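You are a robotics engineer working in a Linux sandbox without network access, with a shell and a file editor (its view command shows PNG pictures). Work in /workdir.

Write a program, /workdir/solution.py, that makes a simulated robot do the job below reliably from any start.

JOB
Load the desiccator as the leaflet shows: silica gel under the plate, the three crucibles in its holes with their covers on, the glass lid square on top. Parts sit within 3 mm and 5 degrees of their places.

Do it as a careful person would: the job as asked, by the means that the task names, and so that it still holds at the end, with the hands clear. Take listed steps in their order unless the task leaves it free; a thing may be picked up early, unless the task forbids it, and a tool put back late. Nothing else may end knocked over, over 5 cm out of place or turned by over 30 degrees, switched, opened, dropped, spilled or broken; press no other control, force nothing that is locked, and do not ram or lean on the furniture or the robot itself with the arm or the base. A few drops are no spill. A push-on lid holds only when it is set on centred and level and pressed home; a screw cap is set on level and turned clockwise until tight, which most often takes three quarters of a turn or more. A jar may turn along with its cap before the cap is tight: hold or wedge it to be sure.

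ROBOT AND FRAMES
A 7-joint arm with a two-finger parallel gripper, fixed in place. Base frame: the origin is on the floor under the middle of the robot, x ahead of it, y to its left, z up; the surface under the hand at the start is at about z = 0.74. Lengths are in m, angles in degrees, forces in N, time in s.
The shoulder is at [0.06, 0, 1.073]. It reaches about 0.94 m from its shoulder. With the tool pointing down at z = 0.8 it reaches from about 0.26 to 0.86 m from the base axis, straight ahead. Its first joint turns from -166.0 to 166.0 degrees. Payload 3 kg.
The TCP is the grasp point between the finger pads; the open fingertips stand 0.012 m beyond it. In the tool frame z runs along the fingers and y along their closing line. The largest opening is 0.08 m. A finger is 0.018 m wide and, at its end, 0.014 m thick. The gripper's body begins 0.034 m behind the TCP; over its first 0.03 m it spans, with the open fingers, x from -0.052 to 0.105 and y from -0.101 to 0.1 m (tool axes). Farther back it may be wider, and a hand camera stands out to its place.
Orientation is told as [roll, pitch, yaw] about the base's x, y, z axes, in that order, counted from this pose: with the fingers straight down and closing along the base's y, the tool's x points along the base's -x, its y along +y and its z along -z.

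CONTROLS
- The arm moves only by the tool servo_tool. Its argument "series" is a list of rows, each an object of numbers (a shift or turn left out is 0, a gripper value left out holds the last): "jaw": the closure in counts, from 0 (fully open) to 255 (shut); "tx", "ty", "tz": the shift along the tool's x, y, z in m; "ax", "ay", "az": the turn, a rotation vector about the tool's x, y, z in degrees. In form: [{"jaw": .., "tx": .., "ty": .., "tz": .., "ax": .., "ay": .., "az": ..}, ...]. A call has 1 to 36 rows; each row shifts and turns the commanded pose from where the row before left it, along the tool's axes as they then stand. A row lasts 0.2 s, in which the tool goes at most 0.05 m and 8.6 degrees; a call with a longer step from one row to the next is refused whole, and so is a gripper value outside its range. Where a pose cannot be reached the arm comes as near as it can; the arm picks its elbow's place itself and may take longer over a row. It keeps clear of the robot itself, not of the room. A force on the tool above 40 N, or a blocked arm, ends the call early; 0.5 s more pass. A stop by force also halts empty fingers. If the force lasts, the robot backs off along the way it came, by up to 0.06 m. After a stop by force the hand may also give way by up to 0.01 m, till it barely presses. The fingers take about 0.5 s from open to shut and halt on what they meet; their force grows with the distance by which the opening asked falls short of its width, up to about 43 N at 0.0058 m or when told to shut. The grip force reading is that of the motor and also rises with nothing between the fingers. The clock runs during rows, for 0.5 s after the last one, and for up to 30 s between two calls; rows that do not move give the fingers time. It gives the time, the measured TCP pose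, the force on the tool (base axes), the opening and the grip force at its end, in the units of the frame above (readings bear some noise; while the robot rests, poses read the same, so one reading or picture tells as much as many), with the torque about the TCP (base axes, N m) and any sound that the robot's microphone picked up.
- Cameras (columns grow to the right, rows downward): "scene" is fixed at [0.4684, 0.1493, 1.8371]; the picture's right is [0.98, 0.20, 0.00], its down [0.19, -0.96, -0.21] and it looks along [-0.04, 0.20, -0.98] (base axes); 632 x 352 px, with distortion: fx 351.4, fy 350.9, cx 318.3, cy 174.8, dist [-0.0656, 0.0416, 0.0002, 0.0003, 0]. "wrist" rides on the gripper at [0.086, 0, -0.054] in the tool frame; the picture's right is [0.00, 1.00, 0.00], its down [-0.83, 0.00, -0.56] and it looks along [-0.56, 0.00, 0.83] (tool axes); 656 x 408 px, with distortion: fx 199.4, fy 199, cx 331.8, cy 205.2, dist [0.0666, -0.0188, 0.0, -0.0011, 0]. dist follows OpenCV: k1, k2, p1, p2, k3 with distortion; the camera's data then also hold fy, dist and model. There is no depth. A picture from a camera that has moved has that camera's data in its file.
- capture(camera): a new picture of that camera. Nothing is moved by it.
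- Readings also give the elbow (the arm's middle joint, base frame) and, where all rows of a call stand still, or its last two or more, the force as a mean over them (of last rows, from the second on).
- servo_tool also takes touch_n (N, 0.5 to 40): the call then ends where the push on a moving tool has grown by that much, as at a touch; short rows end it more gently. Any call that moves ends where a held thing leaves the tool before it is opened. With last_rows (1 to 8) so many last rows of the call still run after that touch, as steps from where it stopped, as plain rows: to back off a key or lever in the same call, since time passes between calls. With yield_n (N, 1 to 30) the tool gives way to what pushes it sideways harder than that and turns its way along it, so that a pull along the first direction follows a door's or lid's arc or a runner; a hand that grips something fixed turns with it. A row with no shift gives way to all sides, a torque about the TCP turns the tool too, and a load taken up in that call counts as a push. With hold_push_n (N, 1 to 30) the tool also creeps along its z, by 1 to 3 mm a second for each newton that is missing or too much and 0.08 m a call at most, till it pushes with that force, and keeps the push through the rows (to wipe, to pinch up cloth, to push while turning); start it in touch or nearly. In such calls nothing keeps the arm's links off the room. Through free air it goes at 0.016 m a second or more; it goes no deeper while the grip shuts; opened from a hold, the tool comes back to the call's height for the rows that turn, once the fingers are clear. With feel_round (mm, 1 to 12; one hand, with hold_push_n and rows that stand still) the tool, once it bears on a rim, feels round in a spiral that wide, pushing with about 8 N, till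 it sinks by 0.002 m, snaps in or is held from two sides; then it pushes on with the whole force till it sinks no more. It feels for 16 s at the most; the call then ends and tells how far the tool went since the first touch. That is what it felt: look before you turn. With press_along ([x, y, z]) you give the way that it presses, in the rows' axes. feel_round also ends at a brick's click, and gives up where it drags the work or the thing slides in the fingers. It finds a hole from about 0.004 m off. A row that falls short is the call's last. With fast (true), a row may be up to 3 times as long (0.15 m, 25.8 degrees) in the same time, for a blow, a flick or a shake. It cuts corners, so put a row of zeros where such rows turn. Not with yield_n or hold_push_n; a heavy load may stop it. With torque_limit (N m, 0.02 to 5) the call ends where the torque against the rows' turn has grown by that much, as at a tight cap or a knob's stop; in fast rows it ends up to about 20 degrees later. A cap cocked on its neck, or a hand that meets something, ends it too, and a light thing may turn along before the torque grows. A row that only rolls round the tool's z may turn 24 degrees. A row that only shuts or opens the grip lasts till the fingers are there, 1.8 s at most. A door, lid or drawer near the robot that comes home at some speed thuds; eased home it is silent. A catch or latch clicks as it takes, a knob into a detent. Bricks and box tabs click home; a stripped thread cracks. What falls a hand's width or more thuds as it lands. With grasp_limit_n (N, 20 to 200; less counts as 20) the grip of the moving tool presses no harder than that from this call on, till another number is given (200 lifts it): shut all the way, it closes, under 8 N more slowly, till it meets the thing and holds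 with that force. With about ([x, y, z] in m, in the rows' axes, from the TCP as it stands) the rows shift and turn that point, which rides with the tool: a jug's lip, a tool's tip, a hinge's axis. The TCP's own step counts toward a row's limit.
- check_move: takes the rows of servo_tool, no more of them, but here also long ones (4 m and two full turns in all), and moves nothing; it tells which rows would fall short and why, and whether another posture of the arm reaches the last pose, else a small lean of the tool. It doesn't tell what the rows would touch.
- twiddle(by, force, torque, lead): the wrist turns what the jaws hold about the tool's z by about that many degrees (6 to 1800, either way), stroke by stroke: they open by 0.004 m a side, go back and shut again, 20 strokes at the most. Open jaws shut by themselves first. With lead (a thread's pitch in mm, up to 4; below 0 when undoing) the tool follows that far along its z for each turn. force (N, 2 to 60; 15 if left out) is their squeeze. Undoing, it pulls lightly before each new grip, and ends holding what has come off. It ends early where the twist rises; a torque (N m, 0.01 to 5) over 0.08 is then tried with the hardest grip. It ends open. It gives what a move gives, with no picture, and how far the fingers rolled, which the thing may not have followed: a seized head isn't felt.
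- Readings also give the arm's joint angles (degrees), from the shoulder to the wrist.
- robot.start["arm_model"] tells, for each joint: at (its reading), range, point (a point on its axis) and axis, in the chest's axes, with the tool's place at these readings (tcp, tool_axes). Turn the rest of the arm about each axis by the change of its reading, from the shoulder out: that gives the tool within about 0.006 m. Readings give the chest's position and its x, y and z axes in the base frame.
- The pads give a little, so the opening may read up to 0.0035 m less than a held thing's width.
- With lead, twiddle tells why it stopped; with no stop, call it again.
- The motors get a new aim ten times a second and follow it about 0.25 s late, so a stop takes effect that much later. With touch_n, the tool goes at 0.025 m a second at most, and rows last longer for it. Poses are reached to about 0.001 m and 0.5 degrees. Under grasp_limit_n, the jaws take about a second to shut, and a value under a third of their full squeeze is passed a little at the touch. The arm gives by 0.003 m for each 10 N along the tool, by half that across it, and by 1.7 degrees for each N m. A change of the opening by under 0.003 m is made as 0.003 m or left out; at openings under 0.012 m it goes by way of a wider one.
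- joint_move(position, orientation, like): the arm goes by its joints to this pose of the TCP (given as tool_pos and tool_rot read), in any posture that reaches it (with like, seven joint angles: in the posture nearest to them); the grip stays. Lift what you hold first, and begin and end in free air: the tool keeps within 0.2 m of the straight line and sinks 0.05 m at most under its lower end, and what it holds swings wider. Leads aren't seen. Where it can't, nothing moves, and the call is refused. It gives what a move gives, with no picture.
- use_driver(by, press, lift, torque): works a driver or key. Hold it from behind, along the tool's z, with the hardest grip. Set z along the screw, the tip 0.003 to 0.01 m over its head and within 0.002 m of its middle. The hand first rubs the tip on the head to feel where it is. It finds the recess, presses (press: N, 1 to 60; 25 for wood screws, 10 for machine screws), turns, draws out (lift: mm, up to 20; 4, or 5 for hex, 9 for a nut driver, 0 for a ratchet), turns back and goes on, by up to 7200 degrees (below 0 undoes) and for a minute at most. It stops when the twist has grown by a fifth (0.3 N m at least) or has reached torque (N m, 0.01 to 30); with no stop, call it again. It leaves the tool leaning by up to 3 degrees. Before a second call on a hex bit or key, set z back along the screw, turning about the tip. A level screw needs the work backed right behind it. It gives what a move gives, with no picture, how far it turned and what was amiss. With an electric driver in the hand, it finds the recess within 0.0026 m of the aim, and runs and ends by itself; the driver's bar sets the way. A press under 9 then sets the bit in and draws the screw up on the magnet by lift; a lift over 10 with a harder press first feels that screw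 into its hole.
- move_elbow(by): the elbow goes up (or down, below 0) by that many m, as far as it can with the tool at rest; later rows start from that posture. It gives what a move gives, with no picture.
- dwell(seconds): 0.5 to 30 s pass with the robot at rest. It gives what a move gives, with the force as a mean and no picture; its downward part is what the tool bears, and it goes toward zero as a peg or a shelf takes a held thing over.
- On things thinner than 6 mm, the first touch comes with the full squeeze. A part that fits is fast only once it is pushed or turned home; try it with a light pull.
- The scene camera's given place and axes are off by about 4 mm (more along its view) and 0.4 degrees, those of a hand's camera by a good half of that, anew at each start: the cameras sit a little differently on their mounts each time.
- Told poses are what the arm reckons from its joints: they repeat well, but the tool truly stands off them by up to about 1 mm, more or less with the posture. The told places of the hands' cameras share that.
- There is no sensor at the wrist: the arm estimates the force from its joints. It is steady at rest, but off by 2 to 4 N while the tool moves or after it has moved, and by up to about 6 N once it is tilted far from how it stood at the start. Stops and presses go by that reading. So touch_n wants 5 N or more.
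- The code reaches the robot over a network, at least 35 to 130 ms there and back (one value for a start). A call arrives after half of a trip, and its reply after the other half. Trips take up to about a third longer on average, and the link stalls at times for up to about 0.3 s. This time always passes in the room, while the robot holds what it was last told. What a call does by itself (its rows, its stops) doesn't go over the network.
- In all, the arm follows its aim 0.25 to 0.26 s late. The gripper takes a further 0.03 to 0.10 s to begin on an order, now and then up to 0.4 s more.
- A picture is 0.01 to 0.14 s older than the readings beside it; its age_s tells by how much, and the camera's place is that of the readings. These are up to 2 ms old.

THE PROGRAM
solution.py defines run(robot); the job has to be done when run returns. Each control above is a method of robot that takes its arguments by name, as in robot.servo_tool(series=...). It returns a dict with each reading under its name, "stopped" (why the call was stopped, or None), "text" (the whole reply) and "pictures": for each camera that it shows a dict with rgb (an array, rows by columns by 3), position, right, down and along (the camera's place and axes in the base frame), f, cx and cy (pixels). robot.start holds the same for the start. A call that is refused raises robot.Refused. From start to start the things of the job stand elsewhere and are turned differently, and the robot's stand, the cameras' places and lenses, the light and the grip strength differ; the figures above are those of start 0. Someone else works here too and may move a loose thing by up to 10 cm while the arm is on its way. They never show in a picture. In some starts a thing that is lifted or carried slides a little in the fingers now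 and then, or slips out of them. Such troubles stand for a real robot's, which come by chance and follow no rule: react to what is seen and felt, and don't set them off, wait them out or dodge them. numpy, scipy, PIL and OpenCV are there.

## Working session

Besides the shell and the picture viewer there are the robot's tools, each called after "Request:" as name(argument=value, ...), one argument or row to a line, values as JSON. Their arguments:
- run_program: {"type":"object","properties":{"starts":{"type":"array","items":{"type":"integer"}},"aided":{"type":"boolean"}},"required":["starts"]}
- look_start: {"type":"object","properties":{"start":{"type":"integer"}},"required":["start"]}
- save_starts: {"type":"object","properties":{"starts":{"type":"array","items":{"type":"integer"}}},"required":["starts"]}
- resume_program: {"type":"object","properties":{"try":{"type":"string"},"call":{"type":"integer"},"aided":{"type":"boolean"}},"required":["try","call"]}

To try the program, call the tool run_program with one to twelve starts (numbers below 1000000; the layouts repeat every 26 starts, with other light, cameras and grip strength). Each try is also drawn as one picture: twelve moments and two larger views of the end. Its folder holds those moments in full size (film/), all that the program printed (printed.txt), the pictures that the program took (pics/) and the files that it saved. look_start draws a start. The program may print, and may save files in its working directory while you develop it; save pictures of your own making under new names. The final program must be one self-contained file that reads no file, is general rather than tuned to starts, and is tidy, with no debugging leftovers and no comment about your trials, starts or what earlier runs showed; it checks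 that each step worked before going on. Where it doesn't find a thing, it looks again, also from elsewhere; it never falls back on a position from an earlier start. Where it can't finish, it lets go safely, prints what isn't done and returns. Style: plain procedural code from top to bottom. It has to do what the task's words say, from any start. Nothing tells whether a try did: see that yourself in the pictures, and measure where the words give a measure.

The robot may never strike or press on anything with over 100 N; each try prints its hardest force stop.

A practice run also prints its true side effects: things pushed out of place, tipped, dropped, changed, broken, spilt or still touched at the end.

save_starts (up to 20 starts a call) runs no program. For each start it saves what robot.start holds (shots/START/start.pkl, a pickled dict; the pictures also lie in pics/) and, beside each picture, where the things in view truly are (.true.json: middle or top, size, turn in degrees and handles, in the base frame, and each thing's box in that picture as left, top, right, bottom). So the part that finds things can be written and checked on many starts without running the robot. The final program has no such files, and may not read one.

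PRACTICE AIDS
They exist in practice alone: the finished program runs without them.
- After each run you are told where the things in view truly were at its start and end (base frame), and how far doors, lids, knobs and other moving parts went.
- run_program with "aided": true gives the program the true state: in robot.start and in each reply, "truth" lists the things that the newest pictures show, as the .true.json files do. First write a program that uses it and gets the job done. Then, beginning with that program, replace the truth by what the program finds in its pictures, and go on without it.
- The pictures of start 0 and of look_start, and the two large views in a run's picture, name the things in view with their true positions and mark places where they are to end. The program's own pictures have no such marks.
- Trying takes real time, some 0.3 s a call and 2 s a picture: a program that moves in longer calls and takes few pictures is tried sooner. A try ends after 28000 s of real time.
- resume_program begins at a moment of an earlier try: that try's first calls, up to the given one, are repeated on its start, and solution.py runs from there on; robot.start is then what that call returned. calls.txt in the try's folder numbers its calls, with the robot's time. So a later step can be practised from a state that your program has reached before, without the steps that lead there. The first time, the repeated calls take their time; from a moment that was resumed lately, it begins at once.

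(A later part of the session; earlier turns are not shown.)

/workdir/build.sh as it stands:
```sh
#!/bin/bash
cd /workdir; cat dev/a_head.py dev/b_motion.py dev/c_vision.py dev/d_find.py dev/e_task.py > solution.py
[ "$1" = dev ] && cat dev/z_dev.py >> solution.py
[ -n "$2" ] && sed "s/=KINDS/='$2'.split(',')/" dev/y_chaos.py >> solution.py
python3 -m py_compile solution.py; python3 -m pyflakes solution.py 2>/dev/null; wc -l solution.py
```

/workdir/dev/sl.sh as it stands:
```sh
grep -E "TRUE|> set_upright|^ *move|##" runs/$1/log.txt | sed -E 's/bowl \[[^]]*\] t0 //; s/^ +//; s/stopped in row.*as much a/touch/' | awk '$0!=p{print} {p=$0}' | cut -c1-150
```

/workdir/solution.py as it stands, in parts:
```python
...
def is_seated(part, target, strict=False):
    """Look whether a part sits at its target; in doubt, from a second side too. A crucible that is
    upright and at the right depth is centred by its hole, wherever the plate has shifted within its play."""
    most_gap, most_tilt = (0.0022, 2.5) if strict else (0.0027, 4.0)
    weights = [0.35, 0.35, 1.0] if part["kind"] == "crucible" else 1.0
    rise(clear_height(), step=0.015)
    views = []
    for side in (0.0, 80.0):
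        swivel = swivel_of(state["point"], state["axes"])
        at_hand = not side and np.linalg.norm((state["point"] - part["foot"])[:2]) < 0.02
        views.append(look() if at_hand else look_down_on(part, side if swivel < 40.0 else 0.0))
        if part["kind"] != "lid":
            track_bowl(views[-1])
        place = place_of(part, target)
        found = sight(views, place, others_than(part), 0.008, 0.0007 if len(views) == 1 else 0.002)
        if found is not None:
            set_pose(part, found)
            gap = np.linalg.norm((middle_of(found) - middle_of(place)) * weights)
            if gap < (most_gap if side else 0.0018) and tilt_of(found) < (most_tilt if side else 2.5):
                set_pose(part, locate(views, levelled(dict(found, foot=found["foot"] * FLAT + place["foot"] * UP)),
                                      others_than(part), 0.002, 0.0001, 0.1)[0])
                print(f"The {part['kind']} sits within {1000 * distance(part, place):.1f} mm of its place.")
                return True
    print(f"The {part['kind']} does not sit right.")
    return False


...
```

Request:
run_program(
  starts=[128,130,132,134,140,141,142,143,144,145,146,147],
  aided=true,
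)

```text
start 128: the program ran to its end; ended at 418 s after 261 calls; force stops 0; side effects: none; picture: runs/048_start128/film.png
truly, at the start (base frame, m): desiccator bowl middle [0.512, 0.472, 0.783], turned -60.0 degrees; silica gel can middle [0.836, 0.078, 0.755], turned -87.0 degrees; porcelain plate middle [0.257, 0.606, 0.77], turned -18.0 degrees; crucible middle [0.69, 0.38, 0.764], turned -45.0 degrees; crucible cover middle [0.605, 0.292, 0.755], turned -22.0 degrees; crucible middle [0.741, 0.33, 0.764], turned -45.0 degrees; crucible cover middle [0.682, 0.27, 0.755], turned -45.0 degrees; crucible middle [0.792, 0.279, 0.764], turned -45.0 degrees; crucible cover middle [0.734, 0.218, 0.755], turned -45.0 degrees; desiccator lid middle [0.376, 0.759, 0.783], turned -38.0 degrees; desiccator tray middle [0.322, 0.689, 0.745], turned -38.0 degrees
truly, at the end (base frame, m): desiccator bowl middle [0.512, 0.472, 0.783], turned -60.0 degrees; porcelain plate middle [0.512, 0.473, 0.812], turned -44.0 degrees; crucible cover middle [0.54, 0.501, 0.819], turned -3.0 degrees; crucible middle [0.474, 0.482, 0.794], turned -75.0 degrees; crucible cover middle [0.474, 0.482, 0.819], turned -27.0 degrees; crucible middle [0.523, 0.436, 0.794], turned 45.0 degrees; crucible cover middle [0.524, 0.436, 0.819], turned -19.0 degrees; desiccator lid middle [0.511, 0.472, 0.865], turned -59.0 degrees
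cru 39.3/1 cru 37.6/1 cru 39.6/0 cov 40.3/0 cov 39.3/1 cov 37.9/1 lid 1.0/0 pla 1.0/0 can 1.0/0
cpu 38 pics 79 pick_up:9 set_upright:1 slide_can:1 ['The desiccator is loaded.']

start 130: the program ran to its end; ended at 362 s after 248 calls; force stops 0; side effects: none; picture: runs/048_start130/film.png
truly, at the start (base frame, m): desiccator bowl middle [0.516, 0.454, 0.783], turned -26.0 degrees; silica gel can middle [0.808, 0.092, 0.755], turned -9.0 degrees; porcelain plate middle [0.262, 0.552, 0.77], turned -21.0 degrees; crucible middle [0.655, 0.345, 0.764], turned -45.0 degrees; crucible cover middle [0.55, 0.224, 0.753], turned -169.0 degrees; crucible middle [0.706, 0.294, 0.764], turned -45.0 degrees; crucible cover middle [0.646, 0.235, 0.755], turned -45.0 degrees; crucible middle [0.757, 0.243, 0.764], turned -45.0 degrees; crucible cover middle [0.699, 0.182, 0.755], turned -45.0 degrees; desiccator lid middle [0.389, 0.699, 0.783], turned -41.0 degrees; crucible tray middle [0.7, 0.241, 0.745], turned -45.0 degrees
truly, at the end (base frame, m): desiccator bowl middle [0.516, 0.454, 0.783], turned -26.0 degrees; porcelain plate middle [0.515, 0.456, 0.812], turned -46.0 degrees; crucible cover middle [0.544, 0.484, 0.819], turned -171.0 degrees; crucible middle [0.478, 0.466, 0.794], turned -74.0 degrees; crucible cover middle [0.479, 0.468, 0.819], turned -27.0 degrees; crucible middle [0.525, 0.418, 0.794], turned 37.0 degrees; crucible cover middle [0.526, 0.419, 0.819], turned -19.0 degrees; desiccator lid middle [0.515, 0.455, 0.865], turned -61.0 degrees; desiccator tray middle [0.331, 0.632, 0.745], turned -41.0 degrees; crucible tray middle [0.7, 0.241, 0.745], turned -45.0 degrees
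cru 39.8/2 cru 37.1/2 cru 39.6/0 cov 41.0/0 cov 39.6/2 cov 36.4/2 lid 1.4/0 pla 2.2/0 can 1.4/0
cpu 42 pics 77 pick_up:9 set_upright:1 ['The desiccator is loaded.']

start 132: the program ran to its end; ended at 402 s after 268 calls; force stops 0; side effects: none; picture: runs/048_start132/film.png
truly, at the start (base frame, m): desiccator bowl middle [0.549, 0.521, 0.783], turned -51.0 degrees; silica gel can middle [0.854, 0.118, 0.755], turned 174.0 degrees; porcelain plate middle [0.244, 0.629, 0.77], turned -37.0 degrees; crucible middle [0.694, 0.369, 0.764], turned -43.0 degrees; crucible cover middle [0.621, 0.218, 0.753], turned 111.0 degrees; crucible middle [0.747, 0.32, 0.764], turned -43.0 degrees; crucible cover middle [0.69, 0.258, 0.755], turned -43.0 degrees; crucible middle [0.8, 0.271, 0.764], turned -43.0 degrees; crucible cover middle [0.744, 0.208, 0.755], turned -43.0 degrees; desiccator lid middle [0.407, 0.734, 0.783], turned -57.0 degrees
truly, at the end (base frame, m): desiccator bowl middle [0.549, 0.521, 0.783], turned -51.0 degrees; porcelain plate middle [0.55, 0.522, 0.812], turned -65.0 degrees; crucible middle [0.586, 0.538, 0.794], turned -51.0 degrees; crucible cover middle [0.519, 0.544, 0.819], turned 125.0 degrees; crucible middle [0.518, 0.544, 0.794], turned -99.0 degrees; crucible cover middle [0.587, 0.538, 0.819], turned -8.0 degrees; crucible middle [0.547, 0.483, 0.794], turned 28.0 degrees; crucible cover middle [0.548, 0.484, 0.819], turned -14.0 degrees; desiccator lid middle [0.549, 0.521, 0.865], turned -75.0 degrees
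cru 38.6/0 cru 38.1/1 cru 40.7/1 cov 37.8/0 cov 41.6/1 cov 37.0/1 lid 0.0/0 pla 1.4/0 can 1.0/0
cpu 40 pics 81 pick_up:9 set_upright:1 find_again:1 hunt:1 ['The desiccator is loaded.']

start 134: the program ran to its end; ended at 393 s after 255 calls; force stops 0; side effects: none; picture: runs/048_start134/film.png
truly, at the start (base frame, m): desiccator bowl middle [0.474, 0.411, 0.783], turned -38.0 degrees; silica gel can middle [0.878, 0.115, 0.755], turned -17.0 degrees; porcelain plate middle [0.221, 0.485, 0.77], turned -25.0 degrees; crucible middle [0.619, 0.31, 0.764], turned -45.0 degrees; crucible cover middle [0.539, 0.24, 0.755], turned 64.0 degrees; crucible middle [0.67, 0.259, 0.764], turned -45.0 degrees; crucible cover middle [0.611, 0.199, 0.755], turned -45.0 degrees; crucible middle [0.721, 0.208, 0.764], turned -45.0 degrees; crucible cover middle [0.663, 0.147, 0.755], turned -45.0 degrees; desiccator lid middle [0.358, 0.623, 0.783], turned -45.0 degrees; desiccator tray middle [0.296, 0.56, 0.745], turned -45.0 degrees
truly, at the end (base frame, m): desiccator bowl middle [0.474, 0.411, 0.783], turned -38.0 degrees; porcelain plate middle [0.475, 0.413, 0.812], turned -52.0 degrees; crucible cover middle [0.507, 0.437, 0.819], turned 45.0 degrees; crucible cover middle [0.439, 0.427, 0.819], turned -24.0 degrees; crucible cover middle [0.481, 0.374, 0.819], turned -17.0 degrees; desiccator lid middle [0.474, 0.412, 0.865], turned -64.0 degrees; desiccator tray middle [0.296, 0.56, 0.745], turned -45.0 degrees; crucible tray middle [0.665, 0.205, 0.745], turned -45.0 degrees
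cru 38.5/1 cru 37.7/0 cru 41.2/1 cov 42.0/1 cov 38.5/1 cov 37.7/0 lid 1.0/0 pla 2.2/0 can 1.4/0
cpu 38 pics 77 pick_up:9 set_upright:1 slide_can:1 ['The desiccator is loaded.']

start 140: the program ran to its end; ended at 390 s after 241 calls; force stops 0; side effects: none; picture: runs/048_start140/film.png
truly, at the start (base frame, m): desiccator bowl middle [0.614, 0.349, 0.783], turned -48.0 degrees; silica gel can middle [0.869, -0.064, 0.755], turned -75.0 degrees; porcelain plate middle [0.348, 0.423, 0.77], turned -26.0 degrees; crucible middle [0.767, 0.221, 0.764], turned -48.0 degrees; crucible cover middle [0.669, 0.147, 0.755], turned 69.0 degrees; crucible middle [0.815, 0.168, 0.764], turned -48.0 degrees; crucible cover middle [0.753, 0.112, 0.755], turned -48.0 degrees; crucible middle [0.863, 0.114, 0.764], turned -48.0 degrees; crucible cover middle [0.802, 0.056, 0.755], turned -48.0 degrees; desiccator lid middle [0.486, 0.559, 0.783], turned -46.0 degrees; desiccator tray middle [0.423, 0.497, 0.745], turned -46.0 degrees
truly, at the end (base frame, m): desiccator bowl middle [0.614, 0.35, 0.783], turned -48.0 degrees; porcelain plate middle [0.614, 0.351, 0.812], turned -50.0 degrees; crucible middle [0.621, 0.312, 0.794], turned 38.0 degrees; crucible cover middle [0.645, 0.376, 0.819], turned 89.0 degrees; crucible middle [0.578, 0.364, 0.794], turned -77.0 degrees; crucible cover middle [0.622, 0.313, 0.819], turned -43.0 degrees; crucible cover middle [0.579, 0.364, 0.819], turned -18.0 degrees; desiccator lid middle [0.614, 0.35, 0.865], turned -67.0 degrees; desiccator tray middle [0.423, 0.497, 0.745], turned -46.0 degrees
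cru 38.6/1 cru 38.6/1 cru 39.7/1 cov 40.5/1 cov 37.9/1 cov 37.7/1 lid 0.0/0 pla 1.0/0 can 1.0/0
cpu 39 pics 73 pick_up:9 slide_can:1 ['The desiccator is loaded.']

start 141: the program ran to its end; ended at 364 s after 232 calls; force stops 0; side effects: none; picture: runs/048_start141/film.png
truly, at the start (base frame, m): desiccator bowl middle [0.708, -0.081, 0.783], turned -110.0 degrees; silica gel can middle [0.699, -0.483, 0.759], turned -93.0 degrees; porcelain plate middle [0.611, 0.197, 0.77], turned -69.0 degrees; crucible middle [0.753, -0.276, 0.764], turned -93.0 degrees; crucible cover middle [0.669, -0.269, 0.755], turned -93.0 degrees; crucible middle [0.749, -0.348, 0.764], turned -93.0 degrees; crucible cover middle [0.665, -0.343, 0.755], turned -93.0 degrees; crucible middle [0.745, -0.42, 0.764], turned -93.0 degrees; crucible cover middle [0.661, -0.417, 0.755], turned -93.0 degrees; desiccator lid middle [0.805, 0.2, 0.783], turned -89.0 degrees
truly, at the end (base frame, m): desiccator bowl middle [0.707, -0.081, 0.783], turned -110.0 degrees; porcelain plate middle [0.706, -0.08, 0.812], turned -95.0 degrees; crucible middle [0.683, -0.111, 0.794], turned -7.0 degrees; crucible cover middle [0.745, -0.083, 0.819], turned -46.0 degrees; crucible middle [0.69, -0.044, 0.794], turned -130.0 degrees; crucible cover middle [0.684, -0.111, 0.819], turned -66.0 degrees; crucible cover middle [0.691, -0.044, 0.819], turned -62.0 degrees; desiccator lid middle [0.708, -0.082, 0.865], turned -108.0 degrees; desiccator tray middle [0.717, 0.199, 0.745], turned -89.0 degrees
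cru 38.4/0 cru 40.7/0 cru 38.1/0 cov 38.1/0 cov 37.8/0 cov 40.3/0 lid 1.4/0 pla 1.4/0 can 1.4/0
cpu 37 pics 71 pick_up:10 find_again:1 hunt:1 let_go:1 ['The desiccator is loaded.']

start 142: the program ran to its end; ended at 361 s after 229 calls; force stops 0; side effects: none; picture: runs/048_start142/film.png
truly, at the start (base frame, m): desiccator bowl middle [0.495, 0.385, 0.783], turned -38.0 degrees; silica gel can middle [0.774, -0.04, 0.755], turned 167.0 degrees; porcelain plate middle [0.233, 0.481, 0.77], turned -27.0 degrees; crucible middle [0.655, 0.274, 0.764], turned -45.0 degrees; crucible cover middle [0.543, 0.151, 0.751], turned 74.0 degrees; crucible middle [0.706, 0.223, 0.764], turned -45.0 degrees; crucible cover middle [0.646, 0.164, 0.755], turned -45.0 degrees; crucible middle [0.757, 0.173, 0.764], turned -45.0 degrees; crucible cover middle [0.699, 0.112, 0.755], turned -45.0 degrees; desiccator lid middle [0.374, 0.614, 0.783], turned -47.0 degrees; desiccator tray middle [0.31, 0.554, 0.745], turned -47.0 degrees
truly, at the end (base frame, m): desiccator bowl middle [0.495, 0.385, 0.783], turned -38.0 degrees; porcelain plate middle [0.496, 0.385, 0.812], turned -56.0 degrees; crucible cover middle [0.529, 0.407, 0.819], turned 97.0 degrees; crucible cover middle [0.462, 0.403, 0.819], turned -8.0 degrees; crucible cover middle [0.499, 0.347, 0.819], turned -17.0 degrees; desiccator lid middle [0.496, 0.386, 0.865], turned -68.0 degrees; desiccator tray middle [0.31, 0.554, 0.745], turned -47.0 degrees; crucible tray middle [0.7, 0.17, 0.745], turned -45.0 degrees
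cru 40.5/0 cru 38.5/0 cru 39.2/0 cov 40.5/0 cov 37.6/0 cov 38.2/0 lid 1.4/0 pla 1.0/0 can 1.0/0
cpu 39 pics 71 pick_up:9 find_again:1 hunt:1 ['The desiccator is loaded.']

start 143: the program ran to its end; ended at 435 s after 288 calls; force stops 0; side effects: none; picture: runs/048_start143/film.png
truly, at the start (base frame, m): desiccator bowl middle [0.583, 0.411, 0.783], turned -83.0 degrees; silica gel can middle [0.844, 0.096, 0.759], turned -45.0 degrees; porcelain plate middle [0.285, 0.499, 0.77], turned -30.0 degrees; crucible middle [0.725, 0.274, 0.764], turned -45.0 degrees; crucible cover middle [0.665, 0.216, 0.755], turned -45.0 degrees; crucible middle [0.776, 0.223, 0.764], turned -45.0 degrees; crucible cover middle [0.717, 0.164, 0.755], turned -45.0 degrees; crucible middle [0.827, 0.173, 0.764], turned -45.0 degrees; crucible cover middle [0.769, 0.112, 0.755], turned -45.0 degrees; desiccator lid middle [0.435, 0.623, 0.783], turned -50.0 degrees; crucible tray middle [0.771, 0.17, 0.745], turned -45.0 degrees
truly, at the end (base frame, m): desiccator bowl middle [0.583, 0.411, 0.783], turned -83.0 degrees; porcelain plate middle [0.585, 0.411, 0.812], turned -58.0 degrees; crucible cover middle [0.618, 0.431, 0.819], turned -26.0 degrees; crucible middle [0.55, 0.429, 0.794], turned -79.0 degrees; crucible cover middle [0.551, 0.429, 0.819], turned -25.0 degrees; crucible middle [0.586, 0.372, 0.794], turned 37.0 degrees; crucible cover middle [0.587, 0.371, 0.819], turned -20.0 degrees; desiccator lid middle [0.584, 0.411, 0.865], turned -63.0 degrees; desiccator tray middle [0.367, 0.567, 0.745], turned -50.0 degrees
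cru 40.8/0 cru 37.6/1 cru 39.1/0 cov 40.3/0 cov 36.7/1 cov 40.2/0 lid 1.0/0 pla 2.0/0 can 2.0/0
cpu 44 pics 86 pick_up:10 set_upright:2 slide_can:1 find_again:1 hunt:1 let_go:1 ['The desiccator is loaded.']

start 144: the program ran to its end; ended at 342 s after 222 calls; force stops 0; side effects: none; picture: runs/048_start144/film.png
truly, at the start (base frame, m): desiccator bowl middle [0.431, 0.479, 0.783], turned -42.0 degrees; silica gel can middle [0.764, 0.106, 0.755], turned 138.0 degrees; porcelain plate middle [0.177, 0.566, 0.77], turned -27.0 degrees; crucible middle [0.584, 0.345, 0.764], turned -45.0 degrees; crucible cover middle [0.366, 0.329, 0.751], turned -125.0 degrees; crucible middle [0.635, 0.294, 0.764], turned -45.0 degrees; crucible cover middle [0.576, 0.235, 0.755], turned -45.0 degrees; crucible middle [0.686, 0.243, 0.764], turned -45.0 degrees; crucible cover middle [0.628, 0.182, 0.755], turned -45.0 degrees; desiccator lid middle [0.319, 0.698, 0.783], turned -47.0 degrees; desiccator tray middle [0.255, 0.638, 0.745], turned -47.0 degrees
truly, at the end (base frame, m): desiccator bowl middle [0.431, 0.479, 0.783], turned -42.0 degrees; porcelain plate middle [0.432, 0.479, 0.812], turned -53.0 degrees; crucible cover middle [0.463, 0.503, 0.819], turned -120.0 degrees; crucible middle [0.396, 0.495, 0.794], turned -83.0 degrees; crucible cover middle [0.396, 0.495, 0.819], turned -6.0 degrees; crucible middle [0.436, 0.441, 0.794], turned 35.0 degrees; crucible cover middle [0.437, 0.442, 0.819], turned -13.0 degrees; desiccator lid middle [0.431, 0.479, 0.865], turned -65.0 degrees; desiccator tray middle [0.255, 0.638, 0.745], turned -47.0 degrees; crucible tray middle [0.629, 0.24, 0.745], turned -45.0 degrees
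cru 40.0/0 cru 38.5/0 cru 38.3/2 cov 40.0/0 cov 38.5/0 cov 37.5/2 lid 0.0/0 pla 1.0/0 can 0.0/0
cpu 35 pics 68 pick_up:9 ['The desiccator is loaded.']

start 145: the program ran to its end; ended at 374 s after 241 calls; force stops 0; side effects: none; picture: runs/048_start145/film.png
truly, at the start (base frame, m): desiccator bowl middle [0.479, 0.416, 0.783], turned -50.0 degrees; silica gel can middle [0.864, 0.037, 0.755], turned 99.0 degrees; porcelain plate middle [0.26, 0.539, 0.77], turned -24.0 degrees; crucible middle [0.69, 0.31, 0.764], turned -45.0 degrees; crucible cover middle [0.588, 0.183, 0.753], turned 108.0 degrees; crucible middle [0.741, 0.259, 0.764], turned -45.0 degrees; crucible cover middle [0.682, 0.199, 0.755], turned -45.0 degrees; crucible middle [0.792, 0.208, 0.764], turned -45.0 degrees; crucible cover middle [0.734, 0.147, 0.755], turned -45.0 degrees; desiccator lid middle [0.394, 0.679, 0.783], turned -44.0 degrees; desiccator tray middle [0.333, 0.615, 0.745], turned -44.0 degrees
truly, at the end (base frame, m): desiccator bowl middle [0.479, 0.416, 0.783], turned -50.0 degrees; porcelain plate middle [0.481, 0.416, 0.812], turned -48.0 degrees; crucible cover middle [0.511, 0.442, 0.819], turned 122.0 degrees; crucible cover middle [0.446, 0.429, 0.819], turned -29.0 degrees; crucible cover middle [0.489, 0.379, 0.819], turned -16.0 degrees; desiccator lid middle [0.479, 0.417, 0.865], turned -63.0 degrees; desiccator tray middle [0.333, 0.615, 0.745], turned -44.0 degrees
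cru 40.5/0 cru 37.3/1 cru 39.3/1 cov 41.2/0 cov 35.5/1 cov 38.3/1 lid 1.0/0 pla 2.0/0 can 1.0/0
cpu 36 pics 73 pick_up:9 set_upright:1 ['The desiccator is loaded.']

start 146: the program ran to its end; ended at 399 s after 263 calls; force stops 0; side effects: none; picture: runs/048_start146/film.png
truly, at the start (base frame, m): desiccator bowl middle [0.539, 0.343, 0.783], turned -48.0 degrees; silica gel can middle [0.898, 0.015, 0.755], turned -40.0 degrees; porcelain plate middle [0.322, 0.464, 0.77], turned -28.0 degrees; crucible middle [0.725, 0.274, 0.764], turned -45.0 degrees; crucible cover middle [0.609, 0.155, 0.751], turned 81.0 degrees; crucible middle [0.776, 0.223, 0.764], turned -45.0 degrees; crucible cover middle [0.717, 0.164, 0.755], turned -45.0 degrees; crucible middle [0.827, 0.173, 0.764], turned -45.0 degrees; crucible cover middle [0.769, 0.112, 0.755], turned -45.0 degrees; desiccator lid middle [0.466, 0.593, 0.783], turned -48.0 degrees
truly, at the end (base frame, m): desiccator bowl middle [0.539, 0.343, 0.783], turned -48.0 degrees; porcelain plate middle [0.54, 0.343, 0.812], turned -53.0 degrees; crucible cover middle [0.572, 0.367, 0.819], turned 59.0 degrees; crucible cover middle [0.545, 0.304, 0.819], turned -18.0 degrees; crucible cover middle [0.506, 0.359, 0.819], turned -23.0 degrees; desiccator lid middle [0.54, 0.343, 0.865], turned -68.0 degrees; desiccator tray middle [0.401, 0.535, 0.745], turned -48.0 degrees; crucible tray middle [0.771, 0.17, 0.745], turned -45.0 degrees
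cru 40.8/1 cru 38.5/0 cru 37.6/1 cov 40.8/1 cov 39.5/0 cov 36.7/1 lid 1.0/0 pla 1.0/0 can 1.4/0
cpu 42 pics 81 pick_up:10 slide_can:1 find_again:2 hunt:2 ['The desiccator is loaded.']

start 147: the program ran to its end; ended at 339 s after 223 calls; force stops 0; side effects: none; picture: runs/048_start147/film.png
truly, at the start (base frame, m): desiccator bowl middle [0.571, 0.378, 0.783], turned -63.0 degrees; silica gel can middle [0.845, 0.081, 0.759], turned -47.0 degrees; porcelain plate middle [0.291, 0.497, 0.77], turned -19.0 degrees; crucible middle [0.732, 0.263, 0.764], turned -47.0 degrees; crucible cover middle [0.669, 0.207, 0.755], turned -47.0 degrees; crucible middle [0.781, 0.211, 0.764], turned -47.0 degrees; crucible cover middle [0.72, 0.153, 0.755], turned -47.0 degrees; crucible middle [0.831, 0.158, 0.764], turned -47.0 degrees; crucible cover middle [0.771, 0.099, 0.755], turned -47.0 degrees; desiccator lid middle [0.414, 0.646, 0.783], turned -39.0 degrees; desiccator tray middle [0.358, 0.578, 0.745], turned -39.0 degrees
truly, at the end (base frame, m): desiccator bowl middle [0.571, 0.378, 0.783], turned -63.0 degrees; porcelain plate middle [0.572, 0.38, 0.812], turned -48.0 degrees; crucible cover middle [0.601, 0.406, 0.819], turned 1.0 degrees; crucible middle [0.58, 0.341, 0.794], turned 45.0 degrees; crucible cover middle [0.581, 0.342, 0.819], turned -19.0 degrees; crucible middle [0.534, 0.392, 0.794], turned -79.0 degrees; crucible cover middle [0.536, 0.392, 0.819], turned -16.0 degrees; desiccator lid middle [0.572, 0.38, 0.865], turned -64.0 degrees; desiccator tray middle [0.358, 0.578, 0.745], turned -39.0 degrees
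cru 41.0/0 cru 38.1/1 cru 39.6/1 cov 41.0/0 cov 37.4/1 cov 37.7/1 lid 2.2/0 pla 2.2/0 can 2.0/0
cpu 35 pics 69 pick_up:9 ['The desiccator is loaded.']
```

```bash
cd /workdir; for s in 128 130 132 134 143 145; do echo "== $s"; grep -E "> set_upright|## .*(crucible|fingers)" runs/048_start$s/log.txt | sed -E 's/^ +//; s/\(<plate.*//' | cut -c1-90 | tr '\n' '|' | sed 's/## The crucible //g; s/of its place//g'; echo; done; ./build.sh; awk 'length>120{print FILENAME": "FNR": "length}' solution.py; grep -nE "open\(|pickle|truth|/workdir|debug" solution.py; cp solution.py dev_bak3/solution_final4.py
```

```text
== 128
sits within 1.0 mm .|does not sit right.|does not sit right.|> set_upright <crucible [473.8, 482.8, 774.8] 3 err[-1, 0, 1] t3> |sits within 0.7 mm .|sits within 0.3 mm .|sits within 0.2 mm .|sits within 1.0 mm .|
== 130
sits within 0.8 mm .|sits within 0.7 mm .|does not sit right.|> set_upright <crucible [525.4, 414.6, 775.7] 6 err[1, -1, 2] t6> |does not sit right.|sits within 0.6 mm .|sits within 0.9 mm .|sits within 2.2 mm .|
== 132
sits within 0.5 mm .|does not sit right.|> set_upright <crucible [515.2, 545.4, 774.9] 7 err[-2, 1, 1] t7> |sits within 0.8 mm .|sits within 0.1 mm .|sits within 1.7 mm .|sits within 1.5 mm .|
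== 134
sits within 0.7 mm .|does not sit right.|> set_upright <crucible [437.8, 426.7, 775.0] 4 err[0, 0, 1] t3> |sits within 1.7 mm .|sits within 0.2 mm .|sits within 0.7 mm .|sits within 0.2 mm .|
== 143
sits within 1.2 mm .|does not sit right.|> set_upright <crucible [551.9, 427.4, 776.0] 8 err[-1, 1, 1] t8> |does not sit right.|> set_upright <crucible [551.4, 428.0, 772.9] 3 err[0, 0, -2] t6> |sits within 1.4 mm .|sits within 0.2 mm .|sits within 0.2 mm .|sits within 0.5 mm .|## The lid has left the fingers.|
== 145
sits within 0.6 mm .|sits within 1.1 mm .|does not sit right.|> set_upright <crucible [489.8, 375.6, 775.3] 4 err[1, -1, 1] t4> |sits within 0.8 mm .|sits within 0.3 mm .|sits within 1.4 mm .|
1653 solution.py
```

Request:
run_program(
  starts=[148,149,150,151,152,153,154,155,156,157,158,159],
)

```text
start 148: the program ran to its end; ended at 351 s after 245 calls; force stops 0; side effects: none; picture: runs/049_start148/film.png
truly, at the start (base frame, m): desiccator bowl middle [0.45, 0.417, 0.783], turned -32.0 degrees; silica gel can middle [0.748, -0.006, 0.755], turned -159.0 degrees; porcelain plate middle [0.19, 0.518, 0.77], turned -28.0 degrees; crucible middle [0.619, 0.31, 0.764], turned -45.0 degrees; crucible cover middle [0.502, 0.19, 0.751], turned 10.0 degrees; crucible middle [0.67, 0.259, 0.764], turned -45.0 degrees; crucible cover middle [0.611, 0.199, 0.755], turned -45.0 degrees; crucible middle [0.721, 0.208, 0.764], turned -45.0 degrees; crucible cover middle [0.663, 0.147, 0.755], turned -45.0 degrees; desiccator lid middle [0.334, 0.648, 0.783], turned -48.0 degrees; crucible tray middle [0.665, 0.205, 0.745], turned -45.0 degrees
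truly, at the end (base frame, m): desiccator bowl middle [0.45, 0.418, 0.783], turned -32.0 degrees; porcelain plate middle [0.451, 0.419, 0.812], turned -57.0 degrees; crucible cover middle [0.484, 0.44, 0.819], turned 33.0 degrees; crucible cover middle [0.417, 0.438, 0.819], turned -6.0 degrees; crucible cover middle [0.453, 0.381, 0.819], turned -14.0 degrees; desiccator lid middle [0.45, 0.418, 0.865], turned -68.0 degrees; desiccator tray middle [0.269, 0.589, 0.745], turned -48.0 degrees; crucible tray middle [0.665, 0.205, 0.745], turned -45.0 degrees; desiccator leaflet middle [0.739, 0.553, 0.873], turned -45.0 degrees
The can sits within 1.3 mm of its place.
The plate sits within 1.2 mm of its place.
The crucible sits within 0.9 mm of its place.
The crucible sits within 1.3 mm of its place.
The crucible does not sit right.
The crucible sits within 1.7 mm of its place.
The crucible sits within 1.1 mm of its place.
The crucible sits within 0.4 mm of its place.
The cover sits within 0.6 mm of its place.
The cover sits within 1.0 mm of its place.
The cover sits within 0.5 mm of its place.
The cover sits within 0.8 mm of its place.
The cover sits within 1.0 mm of its place.
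The lid sits within 0.9 mm of its place.
The desiccator is loaded.

start 149: the program ran to its end; ended at 357 s after 242 calls; force stops 0; side effects: none; picture: runs/049_start149/film.png
truly, at the start (base frame, m): desiccator bowl middle [0.539, 0.466, 0.783], turned -56.0 degrees; silica gel can middle [0.775, 0.036, 0.755], turned 0.0 degrees; porcelain plate middle [0.219, 0.576, 0.77], turned -27.0 degrees; crucible middle [0.655, 0.345, 0.764], turned -45.0 degrees; crucible cover middle [0.573, 0.194, 0.751], turned 137.0 degrees; crucible middle [0.706, 0.294, 0.764], turned -45.0 degrees; crucible cover middle [0.646, 0.235, 0.755], turned -45.0 degrees; crucible middle [0.757, 0.243, 0.764], turned -45.0 degrees; crucible cover middle [0.699, 0.182, 0.755], turned -45.0 degrees; desiccator lid middle [0.362, 0.708, 0.783], turned -47.0 degrees
truly, at the end (base frame, m): desiccator bowl middle [0.54, 0.466, 0.783], turned -56.0 degrees; porcelain plate middle [0.542, 0.465, 0.812], turned -57.0 degrees; crucible cover middle [0.507, 0.482, 0.819], turned 172.0 degrees; crucible middle [0.507, 0.483, 0.794], turned -82.0 degrees; crucible cover middle [0.575, 0.486, 0.819], turned -23.0 degrees; crucible middle [0.544, 0.426, 0.794], turned 30.0 degrees; crucible cover middle [0.544, 0.426, 0.819], turned -19.0 degrees; desiccator lid middle [0.54, 0.467, 0.865], turned -70.0 degrees; crucible tray middle [0.7, 0.24, 0.745], turned -45.0 degrees; desiccator tray middle [0.297, 0.648, 0.745], turned -47.0 degrees
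The can does not sit right.
The can sits within 1.0 mm of its place.
The plate sits within 1.0 mm of its place.
The crucible sits within 0.4 mm of its place.
The crucible sits within 0.4 mm of its place.
The crucible sits within 0.6 mm of its place.
The crucible sits within 1.0 mm of its place.
The crucible sits within 0.7 mm of its place.
The cover sits within 0.8 mm of its place.
The cover sits within 0.5 mm of its place.
The cover sits within 0.6 mm of its place.
The cover sits within 0.8 mm of its place.
The cover sits within 0.3 mm of its place.
The lid sits within 0.7 mm of its place.
The desiccator is loaded.

start 150: the program ran to its end; ended at 373 s after 235 calls; force stops 0; side effects: none; picture: runs/049_start150/film.png
truly, at the start (base frame, m): desiccator bowl middle [0.561, 0.428, 0.783], turned -70.0 degrees; silica gel can middle [0.86, -0.042, 0.755], turned -119.0 degrees; porcelain plate middle [0.286, 0.508, 0.77], turned -27.0 degrees; crucible middle [0.725, 0.274, 0.764], turned -45.0 degrees; crucible cover middle [0.649, 0.123, 0.753], turned 173.0 degrees; crucible middle [0.776, 0.223, 0.764], turned -45.0 degrees; crucible cover middle [0.717, 0.164, 0.755], turned -45.0 degrees; crucible middle [0.827, 0.173, 0.764], turned -45.0 degrees; crucible cover middle [0.769, 0.112, 0.755], turned -45.0 degrees; desiccator lid middle [0.427, 0.641, 0.783], turned -47.0 degrees
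truly, at the end (base frame, m): desiccator bowl middle [0.561, 0.428, 0.783], turned -70.0 degrees; porcelain plate middle [0.562, 0.429, 0.812], turned -53.0 degrees; crucible cover middle [0.526, 0.444, 0.819], turned 167.0 degrees; crucible middle [0.526, 0.444, 0.794], turned -79.0 degrees; crucible cover middle [0.593, 0.453, 0.819], turned -19.0 degrees; crucible middle [0.567, 0.39, 0.794], turned 40.0 degrees; crucible cover middle [0.567, 0.39, 0.819], turned -17.0 degrees; desiccator lid middle [0.562, 0.429, 0.865], turned -67.0 degrees; desiccator tray middle [0.363, 0.581, 0.745], turned -47.0 degrees
The can does not sit right.
The can sits within 0.8 mm of its place.
The plate sits within 0.4 mm of its place.
The crucible sits within 0.5 mm of its place.
The crucible sits within 0.6 mm of its place.
The crucible sits within 0.6 mm of its place.
The crucible sits within 1.1 mm of its place.
The crucible sits within 0.9 mm of its place.
The cover sits within 0.2 mm of its place.
The cover sits within 0.5 mm of its place.
The cover sits within 0.7 mm of its place.
The cover sits within 0.2 mm of its place.
The cover sits within 0.6 mm of its place.
The lid sits within 1.2 mm of its place.
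The desiccator is loaded.

start 151: the program ran to its end; ended at 471 s after 296 calls; force stops 0; side effects: none; picture: runs/049_start151/film.png
truly, at the start (base frame, m): desiccator bowl middle [0.58, 0.487, 0.783], turned -48.0 degrees; silica gel can middle [0.918, 0.086, 0.755], turned -164.0 degrees; porcelain plate middle [0.332, 0.544, 0.77], turned -23.0 degrees; crucible middle [0.725, 0.345, 0.764], turned -45.0 degrees; crucible cover middle [0.638, 0.208, 0.753], turned -15.0 degrees; crucible middle [0.776, 0.294, 0.764], turned -45.0 degrees; crucible cover middle [0.717, 0.235, 0.755], turned -45.0 degrees; crucible middle [0.827, 0.243, 0.764], turned -45.0 degrees; crucible cover middle [0.769, 0.182, 0.755], turned -45.0 degrees; desiccator lid middle [0.464, 0.686, 0.783], turned -43.0 degrees
truly, at the end (base frame, m): desiccator bowl middle [0.581, 0.487, 0.783], turned -48.0 degrees; porcelain plate middle [0.582, 0.487, 0.812], turned -43.0 degrees; crucible middle [0.594, 0.45, 0.794], turned 50.0 degrees; crucible cover middle [0.611, 0.516, 0.819], turned 8.0 degrees; crucible middle [0.544, 0.496, 0.794], turned -82.0 degrees; crucible cover middle [0.594, 0.45, 0.819], turned -18.0 degrees; crucible middle [0.609, 0.515, 0.794], turned -12.0 degrees; crucible cover middle [0.546, 0.496, 0.819], turned -14.0 degrees; desiccator lid middle [0.581, 0.487, 0.865], turned -58.0 degrees; desiccator tray middle [0.404, 0.622, 0.745], turned -43.0 degrees
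The can does not sit right.
The can sits within 1.1 mm of its place.
The plate sits within 0.7 mm of its place.
The crucible sits within 1.2 mm of its place.
The crucible sits within 1.2 mm of its place.
The crucible does not sit right.
The crucible sits within 0.5 mm of its place.
The crucible sits within 1.5 mm of its place.
The crucible sits within 0.8 mm of its place.
The cover sits within 1.3 mm of its place.
The cover sits within 0.3 mm of its place.
The cover sits within 0.4 mm of its place.
The cover sits within 1.4 mm of its place.
The cover sits within 0.5 mm of its place.
The lid has left the fingers.
The lid has left the fingers.
The lid sits within 0.5 mm of its place.
The desiccator is loaded.

start 152: the program ran to its end; ended at 149 s after 83 calls; force stops 0; side effects: none; picture: runs/049_start152/film.png
truly, at the start (base frame, m): desiccator bowl middle [0.564, 0.5, 0.783], turned -47.0 degrees; silica gel can middle [0.918, 0.161, 0.755], turned 171.0 degrees; porcelain plate middle [0.306, 0.57, 0.77], turned -25.0 degrees; crucible middle [0.69, 0.38, 0.764], turned -45.0 degrees; crucible cover middle [0.629, 0.322, 0.755], turned -45.0 degrees; crucible middle [0.741, 0.33, 0.764], turned -45.0 degrees; crucible cover middle [0.682, 0.27, 0.755], turned -45.0 degrees; crucible middle [0.792, 0.279, 0.764], turned -45.0 degrees; crucible cover middle [0.734, 0.218, 0.755], turned -45.0 degrees; desiccator lid middle [0.444, 0.707, 0.783], turned -45.0 degrees
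truly, at the end (base frame, m): desiccator bowl middle [0.504, 0.442, 0.783], turned -49.0 degrees; silica gel can middle [0.881, 0.153, 0.755], turned 167.0 degrees; porcelain plate middle [0.306, 0.57, 0.77], turned -25.0 degrees; crucible middle [0.69, 0.38, 0.764], turned -45.0 degrees; crucible cover middle [0.629, 0.322, 0.755], turned -45.0 degrees; crucible middle [0.741, 0.33, 0.764], turned -45.0 degrees; crucible cover middle [0.682, 0.27, 0.755], turned -45.0 degrees; crucible middle [0.792, 0.279, 0.764], turned -45.0 degrees; crucible cover middle [0.734, 0.218, 0.755], turned -45.0 degrees; desiccator lid middle [0.444, 0.707, 0.783], turned -45.0 degrees; crucible tray middle [0.735, 0.276, 0.745], turned -45.0 degrees
Not done: the silica gel is not in its place; the steps after that are left.

start 153: the program ran to its end; ended at 366 s after 241 calls; force stops 0; side effects: none; picture: runs/049_start153/film.png
truly, at the start (base frame, m): desiccator bowl middle [0.528, 0.324, 0.783], turned -50.0 degrees; silica gel can middle [0.938, -0.006, 0.755], turned 117.0 degrees; porcelain plate middle [0.299, 0.409, 0.77], turned -20.0 degrees; crucible middle [0.725, 0.204, 0.764], turned -45.0 degrees; crucible cover middle [0.605, 0.085, 0.751], turned -164.0 degrees; crucible middle [0.776, 0.153, 0.764], turned -45.0 degrees; crucible cover middle [0.717, 0.093, 0.755], turned -45.0 degrees; crucible middle [0.827, 0.102, 0.764], turned -45.0 degrees; crucible cover middle [0.769, 0.041, 0.755], turned -45.0 degrees; desiccator lid middle [0.424, 0.558, 0.783], turned -40.0 degrees; desiccator tray middle [0.367, 0.491, 0.745], turned -40.0 degrees
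truly, at the end (base frame, m): desiccator bowl middle [0.528, 0.324, 0.783], turned -50.0 degrees; porcelain plate middle [0.53, 0.324, 0.812], turned -45.0 degrees; crucible middle [0.558, 0.351, 0.794], turned -12.0 degrees; crucible cover middle [0.559, 0.351, 0.819], turned -138.0 degrees; crucible cover middle [0.541, 0.286, 0.819], turned -30.0 degrees; crucible middle [0.492, 0.334, 0.794], turned -67.0 degrees; crucible cover middle [0.493, 0.334, 0.819], turned -10.0 degrees; desiccator lid middle [0.528, 0.324, 0.865], turned -62.0 degrees; desiccator tray middle [0.367, 0.491, 0.745], turned -40.0 degrees
truly, parts that move: card tray right inner wall turns from 90 (shut) to 0 (open) degrees: 0 at the start, 0 to 0 on the way, 0 at the end
The can sits within 1.9 mm of its place.
The plate sits within 0.7 mm of its place.
The crucible sits within 1.1 mm of its place.
The crucible sits within 0.3 mm of its place.
The crucible sits within 1.2 mm of its place.
The crucible sits within 0.8 mm of its place.
The crucible sits within 0.6 mm of its place.
The cover sits within 0.4 mm of its place.
The cover sits within 1.2 mm of its place.
The cover sits within 0.4 mm of its place.
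The cover sits within 0.4 mm of its place.
The cover sits within 1.1 mm of its place.
The lid sits within 0.0 mm of its place.
The desiccator is loaded.

start 154: the program ran to its end; ended at 329 s after 222 calls; force stops 0; side effects: none; picture: runs/049_start154/film.png
truly, at the start (base frame, m): desiccator bowl middle [0.512, 0.472, 0.783], turned -60.0 degrees; silica gel can middle [0.836, 0.078, 0.755], turned -87.0 degrees; porcelain plate middle [0.257, 0.606, 0.77], turned -18.0 degrees; crucible middle [0.69, 0.38, 0.764], turned -45.0 degrees; crucible cover middle [0.605, 0.292, 0.755], turned -22.0 degrees; crucible middle [0.741, 0.33, 0.764], turned -45.0 degrees; crucible cover middle [0.682, 0.27, 0.755], turned -45.0 degrees; crucible middle [0.792, 0.279, 0.764], turned -45.0 degrees; crucible cover middle [0.734, 0.218, 0.755], turned -45.0 degrees; desiccator lid middle [0.376, 0.759, 0.783], turned -38.0 degrees
truly, at the end (base frame, m): desiccator bowl middle [0.512, 0.472, 0.783], turned -60.0 degrees; porcelain plate middle [0.513, 0.474, 0.812], turned -44.0 degrees; crucible cover middle [0.541, 0.502, 0.819], turned -4.0 degrees; crucible middle [0.475, 0.483, 0.794], turned -66.0 degrees; crucible cover middle [0.476, 0.483, 0.819], turned -26.0 degrees; crucible middle [0.523, 0.436, 0.794], turned 38.0 degrees; crucible cover middle [0.524, 0.437, 0.819], turned -12.0 degrees; desiccator lid middle [0.512, 0.474, 0.865], turned -59.0 degrees
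The can sits within 0.7 mm of its place.
The plate sits within 0.6 mm of its place.
The crucible sits within 0.5 mm of its place.
The crucible sits within 1.8 mm of its place.
The crucible sits within 1.4 mm of its place.
The crucible sits within 0.9 mm of its place.
The crucible sits within 0.5 mm of its place.
The cover sits within 0.9 mm of its place.
The cover sits within 0.1 mm of its place.
The cover sits within 0.3 mm of its place.
The cover sits within 1.0 mm of its place.
The cover sits within 0.2 mm of its place.
The lid sits within 1.1 mm of its place.
The desiccator is loaded.

start 155: the program ran to its end; ended at 326 s after 220 calls; force stops 0; side effects: none; picture: runs/049_start155/film.png
truly, at the start (base frame, m): desiccator bowl middle [0.427, 0.383, 0.783], turned -37.0 degrees; silica gel can middle [0.688, 0.052, 0.759], turned 49.0 degrees; porcelain plate middle [0.2, 0.529, 0.77], turned -29.0 degrees; crucible middle [0.635, 0.293, 0.764], turned -51.0 degrees; crucible cover middle [0.521, 0.168, 0.751], turned -139.0 degrees; crucible middle [0.681, 0.237, 0.764], turned -51.0 degrees; crucible cover middle [0.616, 0.184, 0.755], turned -51.0 degrees; crucible middle [0.726, 0.181, 0.764], turned -51.0 degrees; crucible cover middle [0.662, 0.127, 0.755], turned -51.0 degrees; desiccator lid middle [0.347, 0.655, 0.783], turned -49.0 degrees; desiccator tray middle [0.28, 0.597, 0.745], turned -49.0 degrees
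truly, at the end (base frame, m): desiccator bowl middle [0.427, 0.383, 0.783], turned -37.0 degrees; porcelain plate middle [0.428, 0.384, 0.812], turned -58.0 degrees; crucible cover middle [0.462, 0.406, 0.819], turned -114.0 degrees; crucible cover middle [0.394, 0.404, 0.819], turned -11.0 degrees; crucible cover middle [0.429, 0.346, 0.819], turned -19.0 degrees; desiccator lid middle [0.427, 0.384, 0.865], turned -69.0 degrees; desiccator tray middle [0.28, 0.597, 0.745], turned -49.0 degrees; crucible tray middle [0.67, 0.184, 0.745], turned -51.0 degrees
The can sits within 0.6 mm of its place.
The plate sits within 0.5 mm of its place.
The crucible sits within 0.5 mm of its place.
The crucible sits within 0.4 mm of its place.
The crucible sits within 0.6 mm of its place.
The crucible sits within 0.9 mm of its place.
The crucible sits within 1.0 mm of its place.
The cover sits within 0.4 mm of its place.
The cover sits within 0.8 mm of its place.
The cover sits within 0.3 mm of its place.
The cover sits within 0.7 mm of its place.
The cover sits within 1.0 mm of its place.
The lid sits within 0.8 mm of its place.
The desiccator is loaded.

start 156: the program ran to its end; ended at 351 s after 243 calls; force stops 0; side effects: none; picture: runs/049_start156/film.png
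truly, at the start (base frame, m): desiccator bowl middle [0.516, 0.454, 0.783], turned -26.0 degrees; silica gel can middle [0.808, 0.092, 0.755], turned -9.0 degrees; porcelain plate middle [0.262, 0.552, 0.77], turned -21.0 degrees; crucible middle [0.655, 0.345, 0.764], turned -45.0 degrees; crucible cover middle [0.55, 0.224, 0.753], turned -169.0 degrees; crucible middle [0.706, 0.294, 0.764], turned -45.0 degrees; crucible cover middle [0.646, 0.235, 0.755], turned -45.0 degrees; crucible middle [0.757, 0.243, 0.764], turned -45.0 degrees; crucible cover middle [0.699, 0.182, 0.755], turned -45.0 degrees; desiccator lid middle [0.389, 0.699, 0.783], turned -41.0 degrees
truly, at the end (base frame, m): desiccator bowl middle [0.516, 0.454, 0.783], turned -26.0 degrees; porcelain plate middle [0.517, 0.453, 0.812], turned -46.0 degrees; crucible cover middle [0.546, 0.48, 0.819], turned -163.0 degrees; crucible middle [0.48, 0.464, 0.794], turned -74.0 degrees; crucible cover middle [0.48, 0.464, 0.819], turned -19.0 degrees; crucible middle [0.526, 0.415, 0.794], turned 46.0 degrees; crucible cover middle [0.527, 0.415, 0.819], turned -19.0 degrees; desiccator lid middle [0.517, 0.454, 0.865], turned -62.0 degrees; desiccator tray middle [0.331, 0.632, 0.745], turned -41.0 degrees; crucible tray middle [0.7, 0.241, 0.745], turned -45.0 degrees
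The can sits within 1.0 mm of its place.
The plate sits within 1.2 mm of its place.
The crucible sits within 1.3 mm of its place.
The crucible does not sit right.
The crucible sits within 1.2 mm of its place.
The crucible sits within 1.3 mm of its place.
The crucible sits within 1.4 mm of its place.
The crucible sits within 1.1 mm of its place.
The cover sits within 0.3 mm of its place.
The cover sits within 0.1 mm of its place.
The cover sits within 0.5 mm of its place.
The cover sits within 0.4 mm of its place.
The cover sits within 0.1 mm of its place.
The lid sits within 0.9 mm of its place.
The desiccator is loaded.

start 157: the program ran to its end; ended at 435 s after 278 calls; force stops 0; side effects: none; picture: runs/049_start157/film.png
truly, at the start (base frame, m): desiccator bowl middle [0.503, 0.501, 0.783], turned -32.0 degrees; silica gel can middle [0.885, 0.156, 0.755], turned -30.0 degrees; porcelain plate middle [0.227, 0.577, 0.77], turned -15.0 degrees; crucible middle [0.655, 0.345, 0.764], turned -45.0 degrees; crucible cover middle [0.518, 0.247, 0.751], turned -119.0 degrees; crucible middle [0.706, 0.294, 0.764], turned -45.0 degrees; crucible cover middle [0.646, 0.235, 0.755], turned -45.0 degrees; crucible middle [0.757, 0.243, 0.764], turned -45.0 degrees; crucible cover middle [0.699, 0.182, 0.755], turned -45.0 degrees; desiccator lid middle [0.338, 0.736, 0.783], turned -35.0 degrees; crucible tray middle [0.7, 0.24, 0.745], turned -45.0 degrees
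truly, at the end (base frame, m): desiccator bowl middle [0.503, 0.501, 0.783], turned -32.0 degrees; porcelain plate middle [0.504, 0.502, 0.812], turned -40.0 degrees; crucible cover middle [0.53, 0.531, 0.819], turned -99.0 degrees; crucible middle [0.518, 0.465, 0.794], turned 58.0 degrees; crucible cover middle [0.518, 0.465, 0.819], turned -14.0 degrees; crucible middle [0.466, 0.508, 0.794], turned -73.0 degrees; crucible cover middle [0.467, 0.509, 0.819], turned -9.0 degrees; desiccator lid middle [0.503, 0.502, 0.865], turned -55.0 degrees; desiccator tray middle [0.287, 0.664, 0.745], turned -35.0 degrees
The can does not sit right.
The can sits within 1.3 mm of its place.
The plate sits within 1.0 mm of its place.
The crucible sits within 1.1 mm of its place.
The crucible sits within 1.1 mm of its place.
The crucible does not sit right.
The crucible sits within 0.9 mm of its place.
The crucible sits within 1.4 mm of its place.
The crucible sits within 1.6 mm of its place.
The cover sits within 0.8 mm of its place.
The cover sits within 0.9 mm of its place.
The cover sits within 0.5 mm of its place.
The cover sits within 0.6 mm of its place.
The cover sits within 1.1 mm of its place.
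The lid sits within 0.8 mm of its place.
The desiccator is loaded.

start 158: the program ran to its end; ended at 349 s after 230 calls; force stops 0; side effects: none; picture: runs/049_start158/film.png
truly, at the start (base frame, m): desiccator bowl middle [0.549, 0.521, 0.783], turned -51.0 degrees; silica gel can middle [0.854, 0.118, 0.755], turned 174.0 degrees; porcelain plate middle [0.244, 0.629, 0.77], turned -37.0 degrees; crucible middle [0.694, 0.369, 0.764], turned -43.0 degrees; crucible cover middle [0.621, 0.218, 0.753], turned 111.0 degrees; crucible middle [0.747, 0.32, 0.764], turned -43.0 degrees; crucible cover middle [0.69, 0.258, 0.755], turned -43.0 degrees; crucible middle [0.8, 0.271, 0.764], turned -43.0 degrees; crucible cover middle [0.744, 0.208, 0.755], turned -43.0 degrees; desiccator lid middle [0.407, 0.734, 0.783], turned -57.0 degrees
truly, at the end (base frame, m): desiccator bowl middle [0.549, 0.521, 0.783], turned -51.0 degrees; porcelain plate middle [0.55, 0.52, 0.812], turned -64.0 degrees; crucible middle [0.585, 0.537, 0.794], turned -34.0 degrees; crucible cover middle [0.519, 0.541, 0.819], turned 124.0 degrees; crucible middle [0.518, 0.541, 0.794], turned -92.0 degrees; crucible cover middle [0.586, 0.537, 0.819], turned -19.0 degrees; crucible middle [0.548, 0.481, 0.794], turned 32.0 degrees; crucible cover middle [0.548, 0.48, 0.819], turned -15.0 degrees; desiccator lid middle [0.549, 0.521, 0.865], turned -75.0 degrees; desiccator tray middle [0.333, 0.686, 0.745], turned -57.0 degrees
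The can sits within 0.4 mm of its place.
The plate sits within 0.4 mm of its place.
The crucible sits within 0.9 mm of its place.
The crucible does not sit right.
The crucible sits within 1.1 mm of its place.
The crucible sits within 0.6 mm of its place.
The crucible sits within 0.1 mm of its place.
The crucible sits within 1.1 mm of its place.
The cover sits within 0.3 mm of its place.
The cover sits within 0.2 mm of its place.
The cover sits within 0.8 mm of its place.
The cover sits within 0.8 mm of its place.
The cover sits within 0.2 mm of its place.
The lid sits within 0.8 mm of its place.
The desiccator is loaded.

start 159: the program ran to its end; ended at 375 s after 251 calls; force stops 0; side effects: none; picture: runs/049_start159/film.png
truly, at the start (base frame, m): desiccator bowl middle [0.62, 0.345, 0.783], turned -47.0 degrees; silica gel can middle [0.859, 0.028, 0.759], turned 44.0 degrees; porcelain plate middle [0.337, 0.458, 0.77], turned -34.0 degrees; crucible middle [0.761, 0.239, 0.764], turned -45.0 degrees; crucible cover middle [0.69, 0.085, 0.753], turned 139.0 degrees; crucible middle [0.812, 0.188, 0.764], turned -45.0 degrees; crucible cover middle [0.752, 0.129, 0.755], turned -45.0 degrees; crucible middle [0.863, 0.137, 0.764], turned -45.0 degrees; crucible cover middle [0.805, 0.076, 0.755], turned -45.0 degrees; desiccator lid middle [0.494, 0.572, 0.783], turned -54.0 degrees
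truly, at the end (base frame, m): desiccator bowl middle [0.62, 0.345, 0.783], turned -47.0 degrees; porcelain plate middle [0.621, 0.347, 0.812], turned -62.0 degrees; crucible middle [0.588, 0.367, 0.794], turned -82.0 degrees; crucible cover middle [0.589, 0.367, 0.819], turned 114.0 degrees; crucible middle [0.62, 0.308, 0.794], turned 30.0 degrees; crucible cover middle [0.656, 0.366, 0.819], turned -25.0 degrees; crucible middle [0.656, 0.365, 0.794], turned -24.0 degrees; crucible cover middle [0.621, 0.309, 0.819], turned -22.0 degrees; desiccator lid middle [0.62, 0.346, 0.865], turned -75.0 degrees; desiccator tray middle [0.423, 0.52, 0.745], turned -54.0 degrees
The can sits within 1.1 mm of its place.
The plate sits within 1.1 mm of its place.
The crucible is not where it was.
The crucible sits within 2.7 mm of its place.
The crucible sits within 0.4 mm of its place.
The crucible sits within 0.5 mm of its place.
The crucible sits within 0.5 mm of its place.
The crucible sits within 1.2 mm of its place.
The cover sits within 0.7 mm of its place.
The cover sits within 0.5 mm of its place.
The cover sits within 0.2 mm of its place.
The cover sits within 0.9 mm of its place.
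The cover sits within 0.7 mm of its place.
The lid sits within 0.4 mm of its place.
The desiccator is loaded.
```

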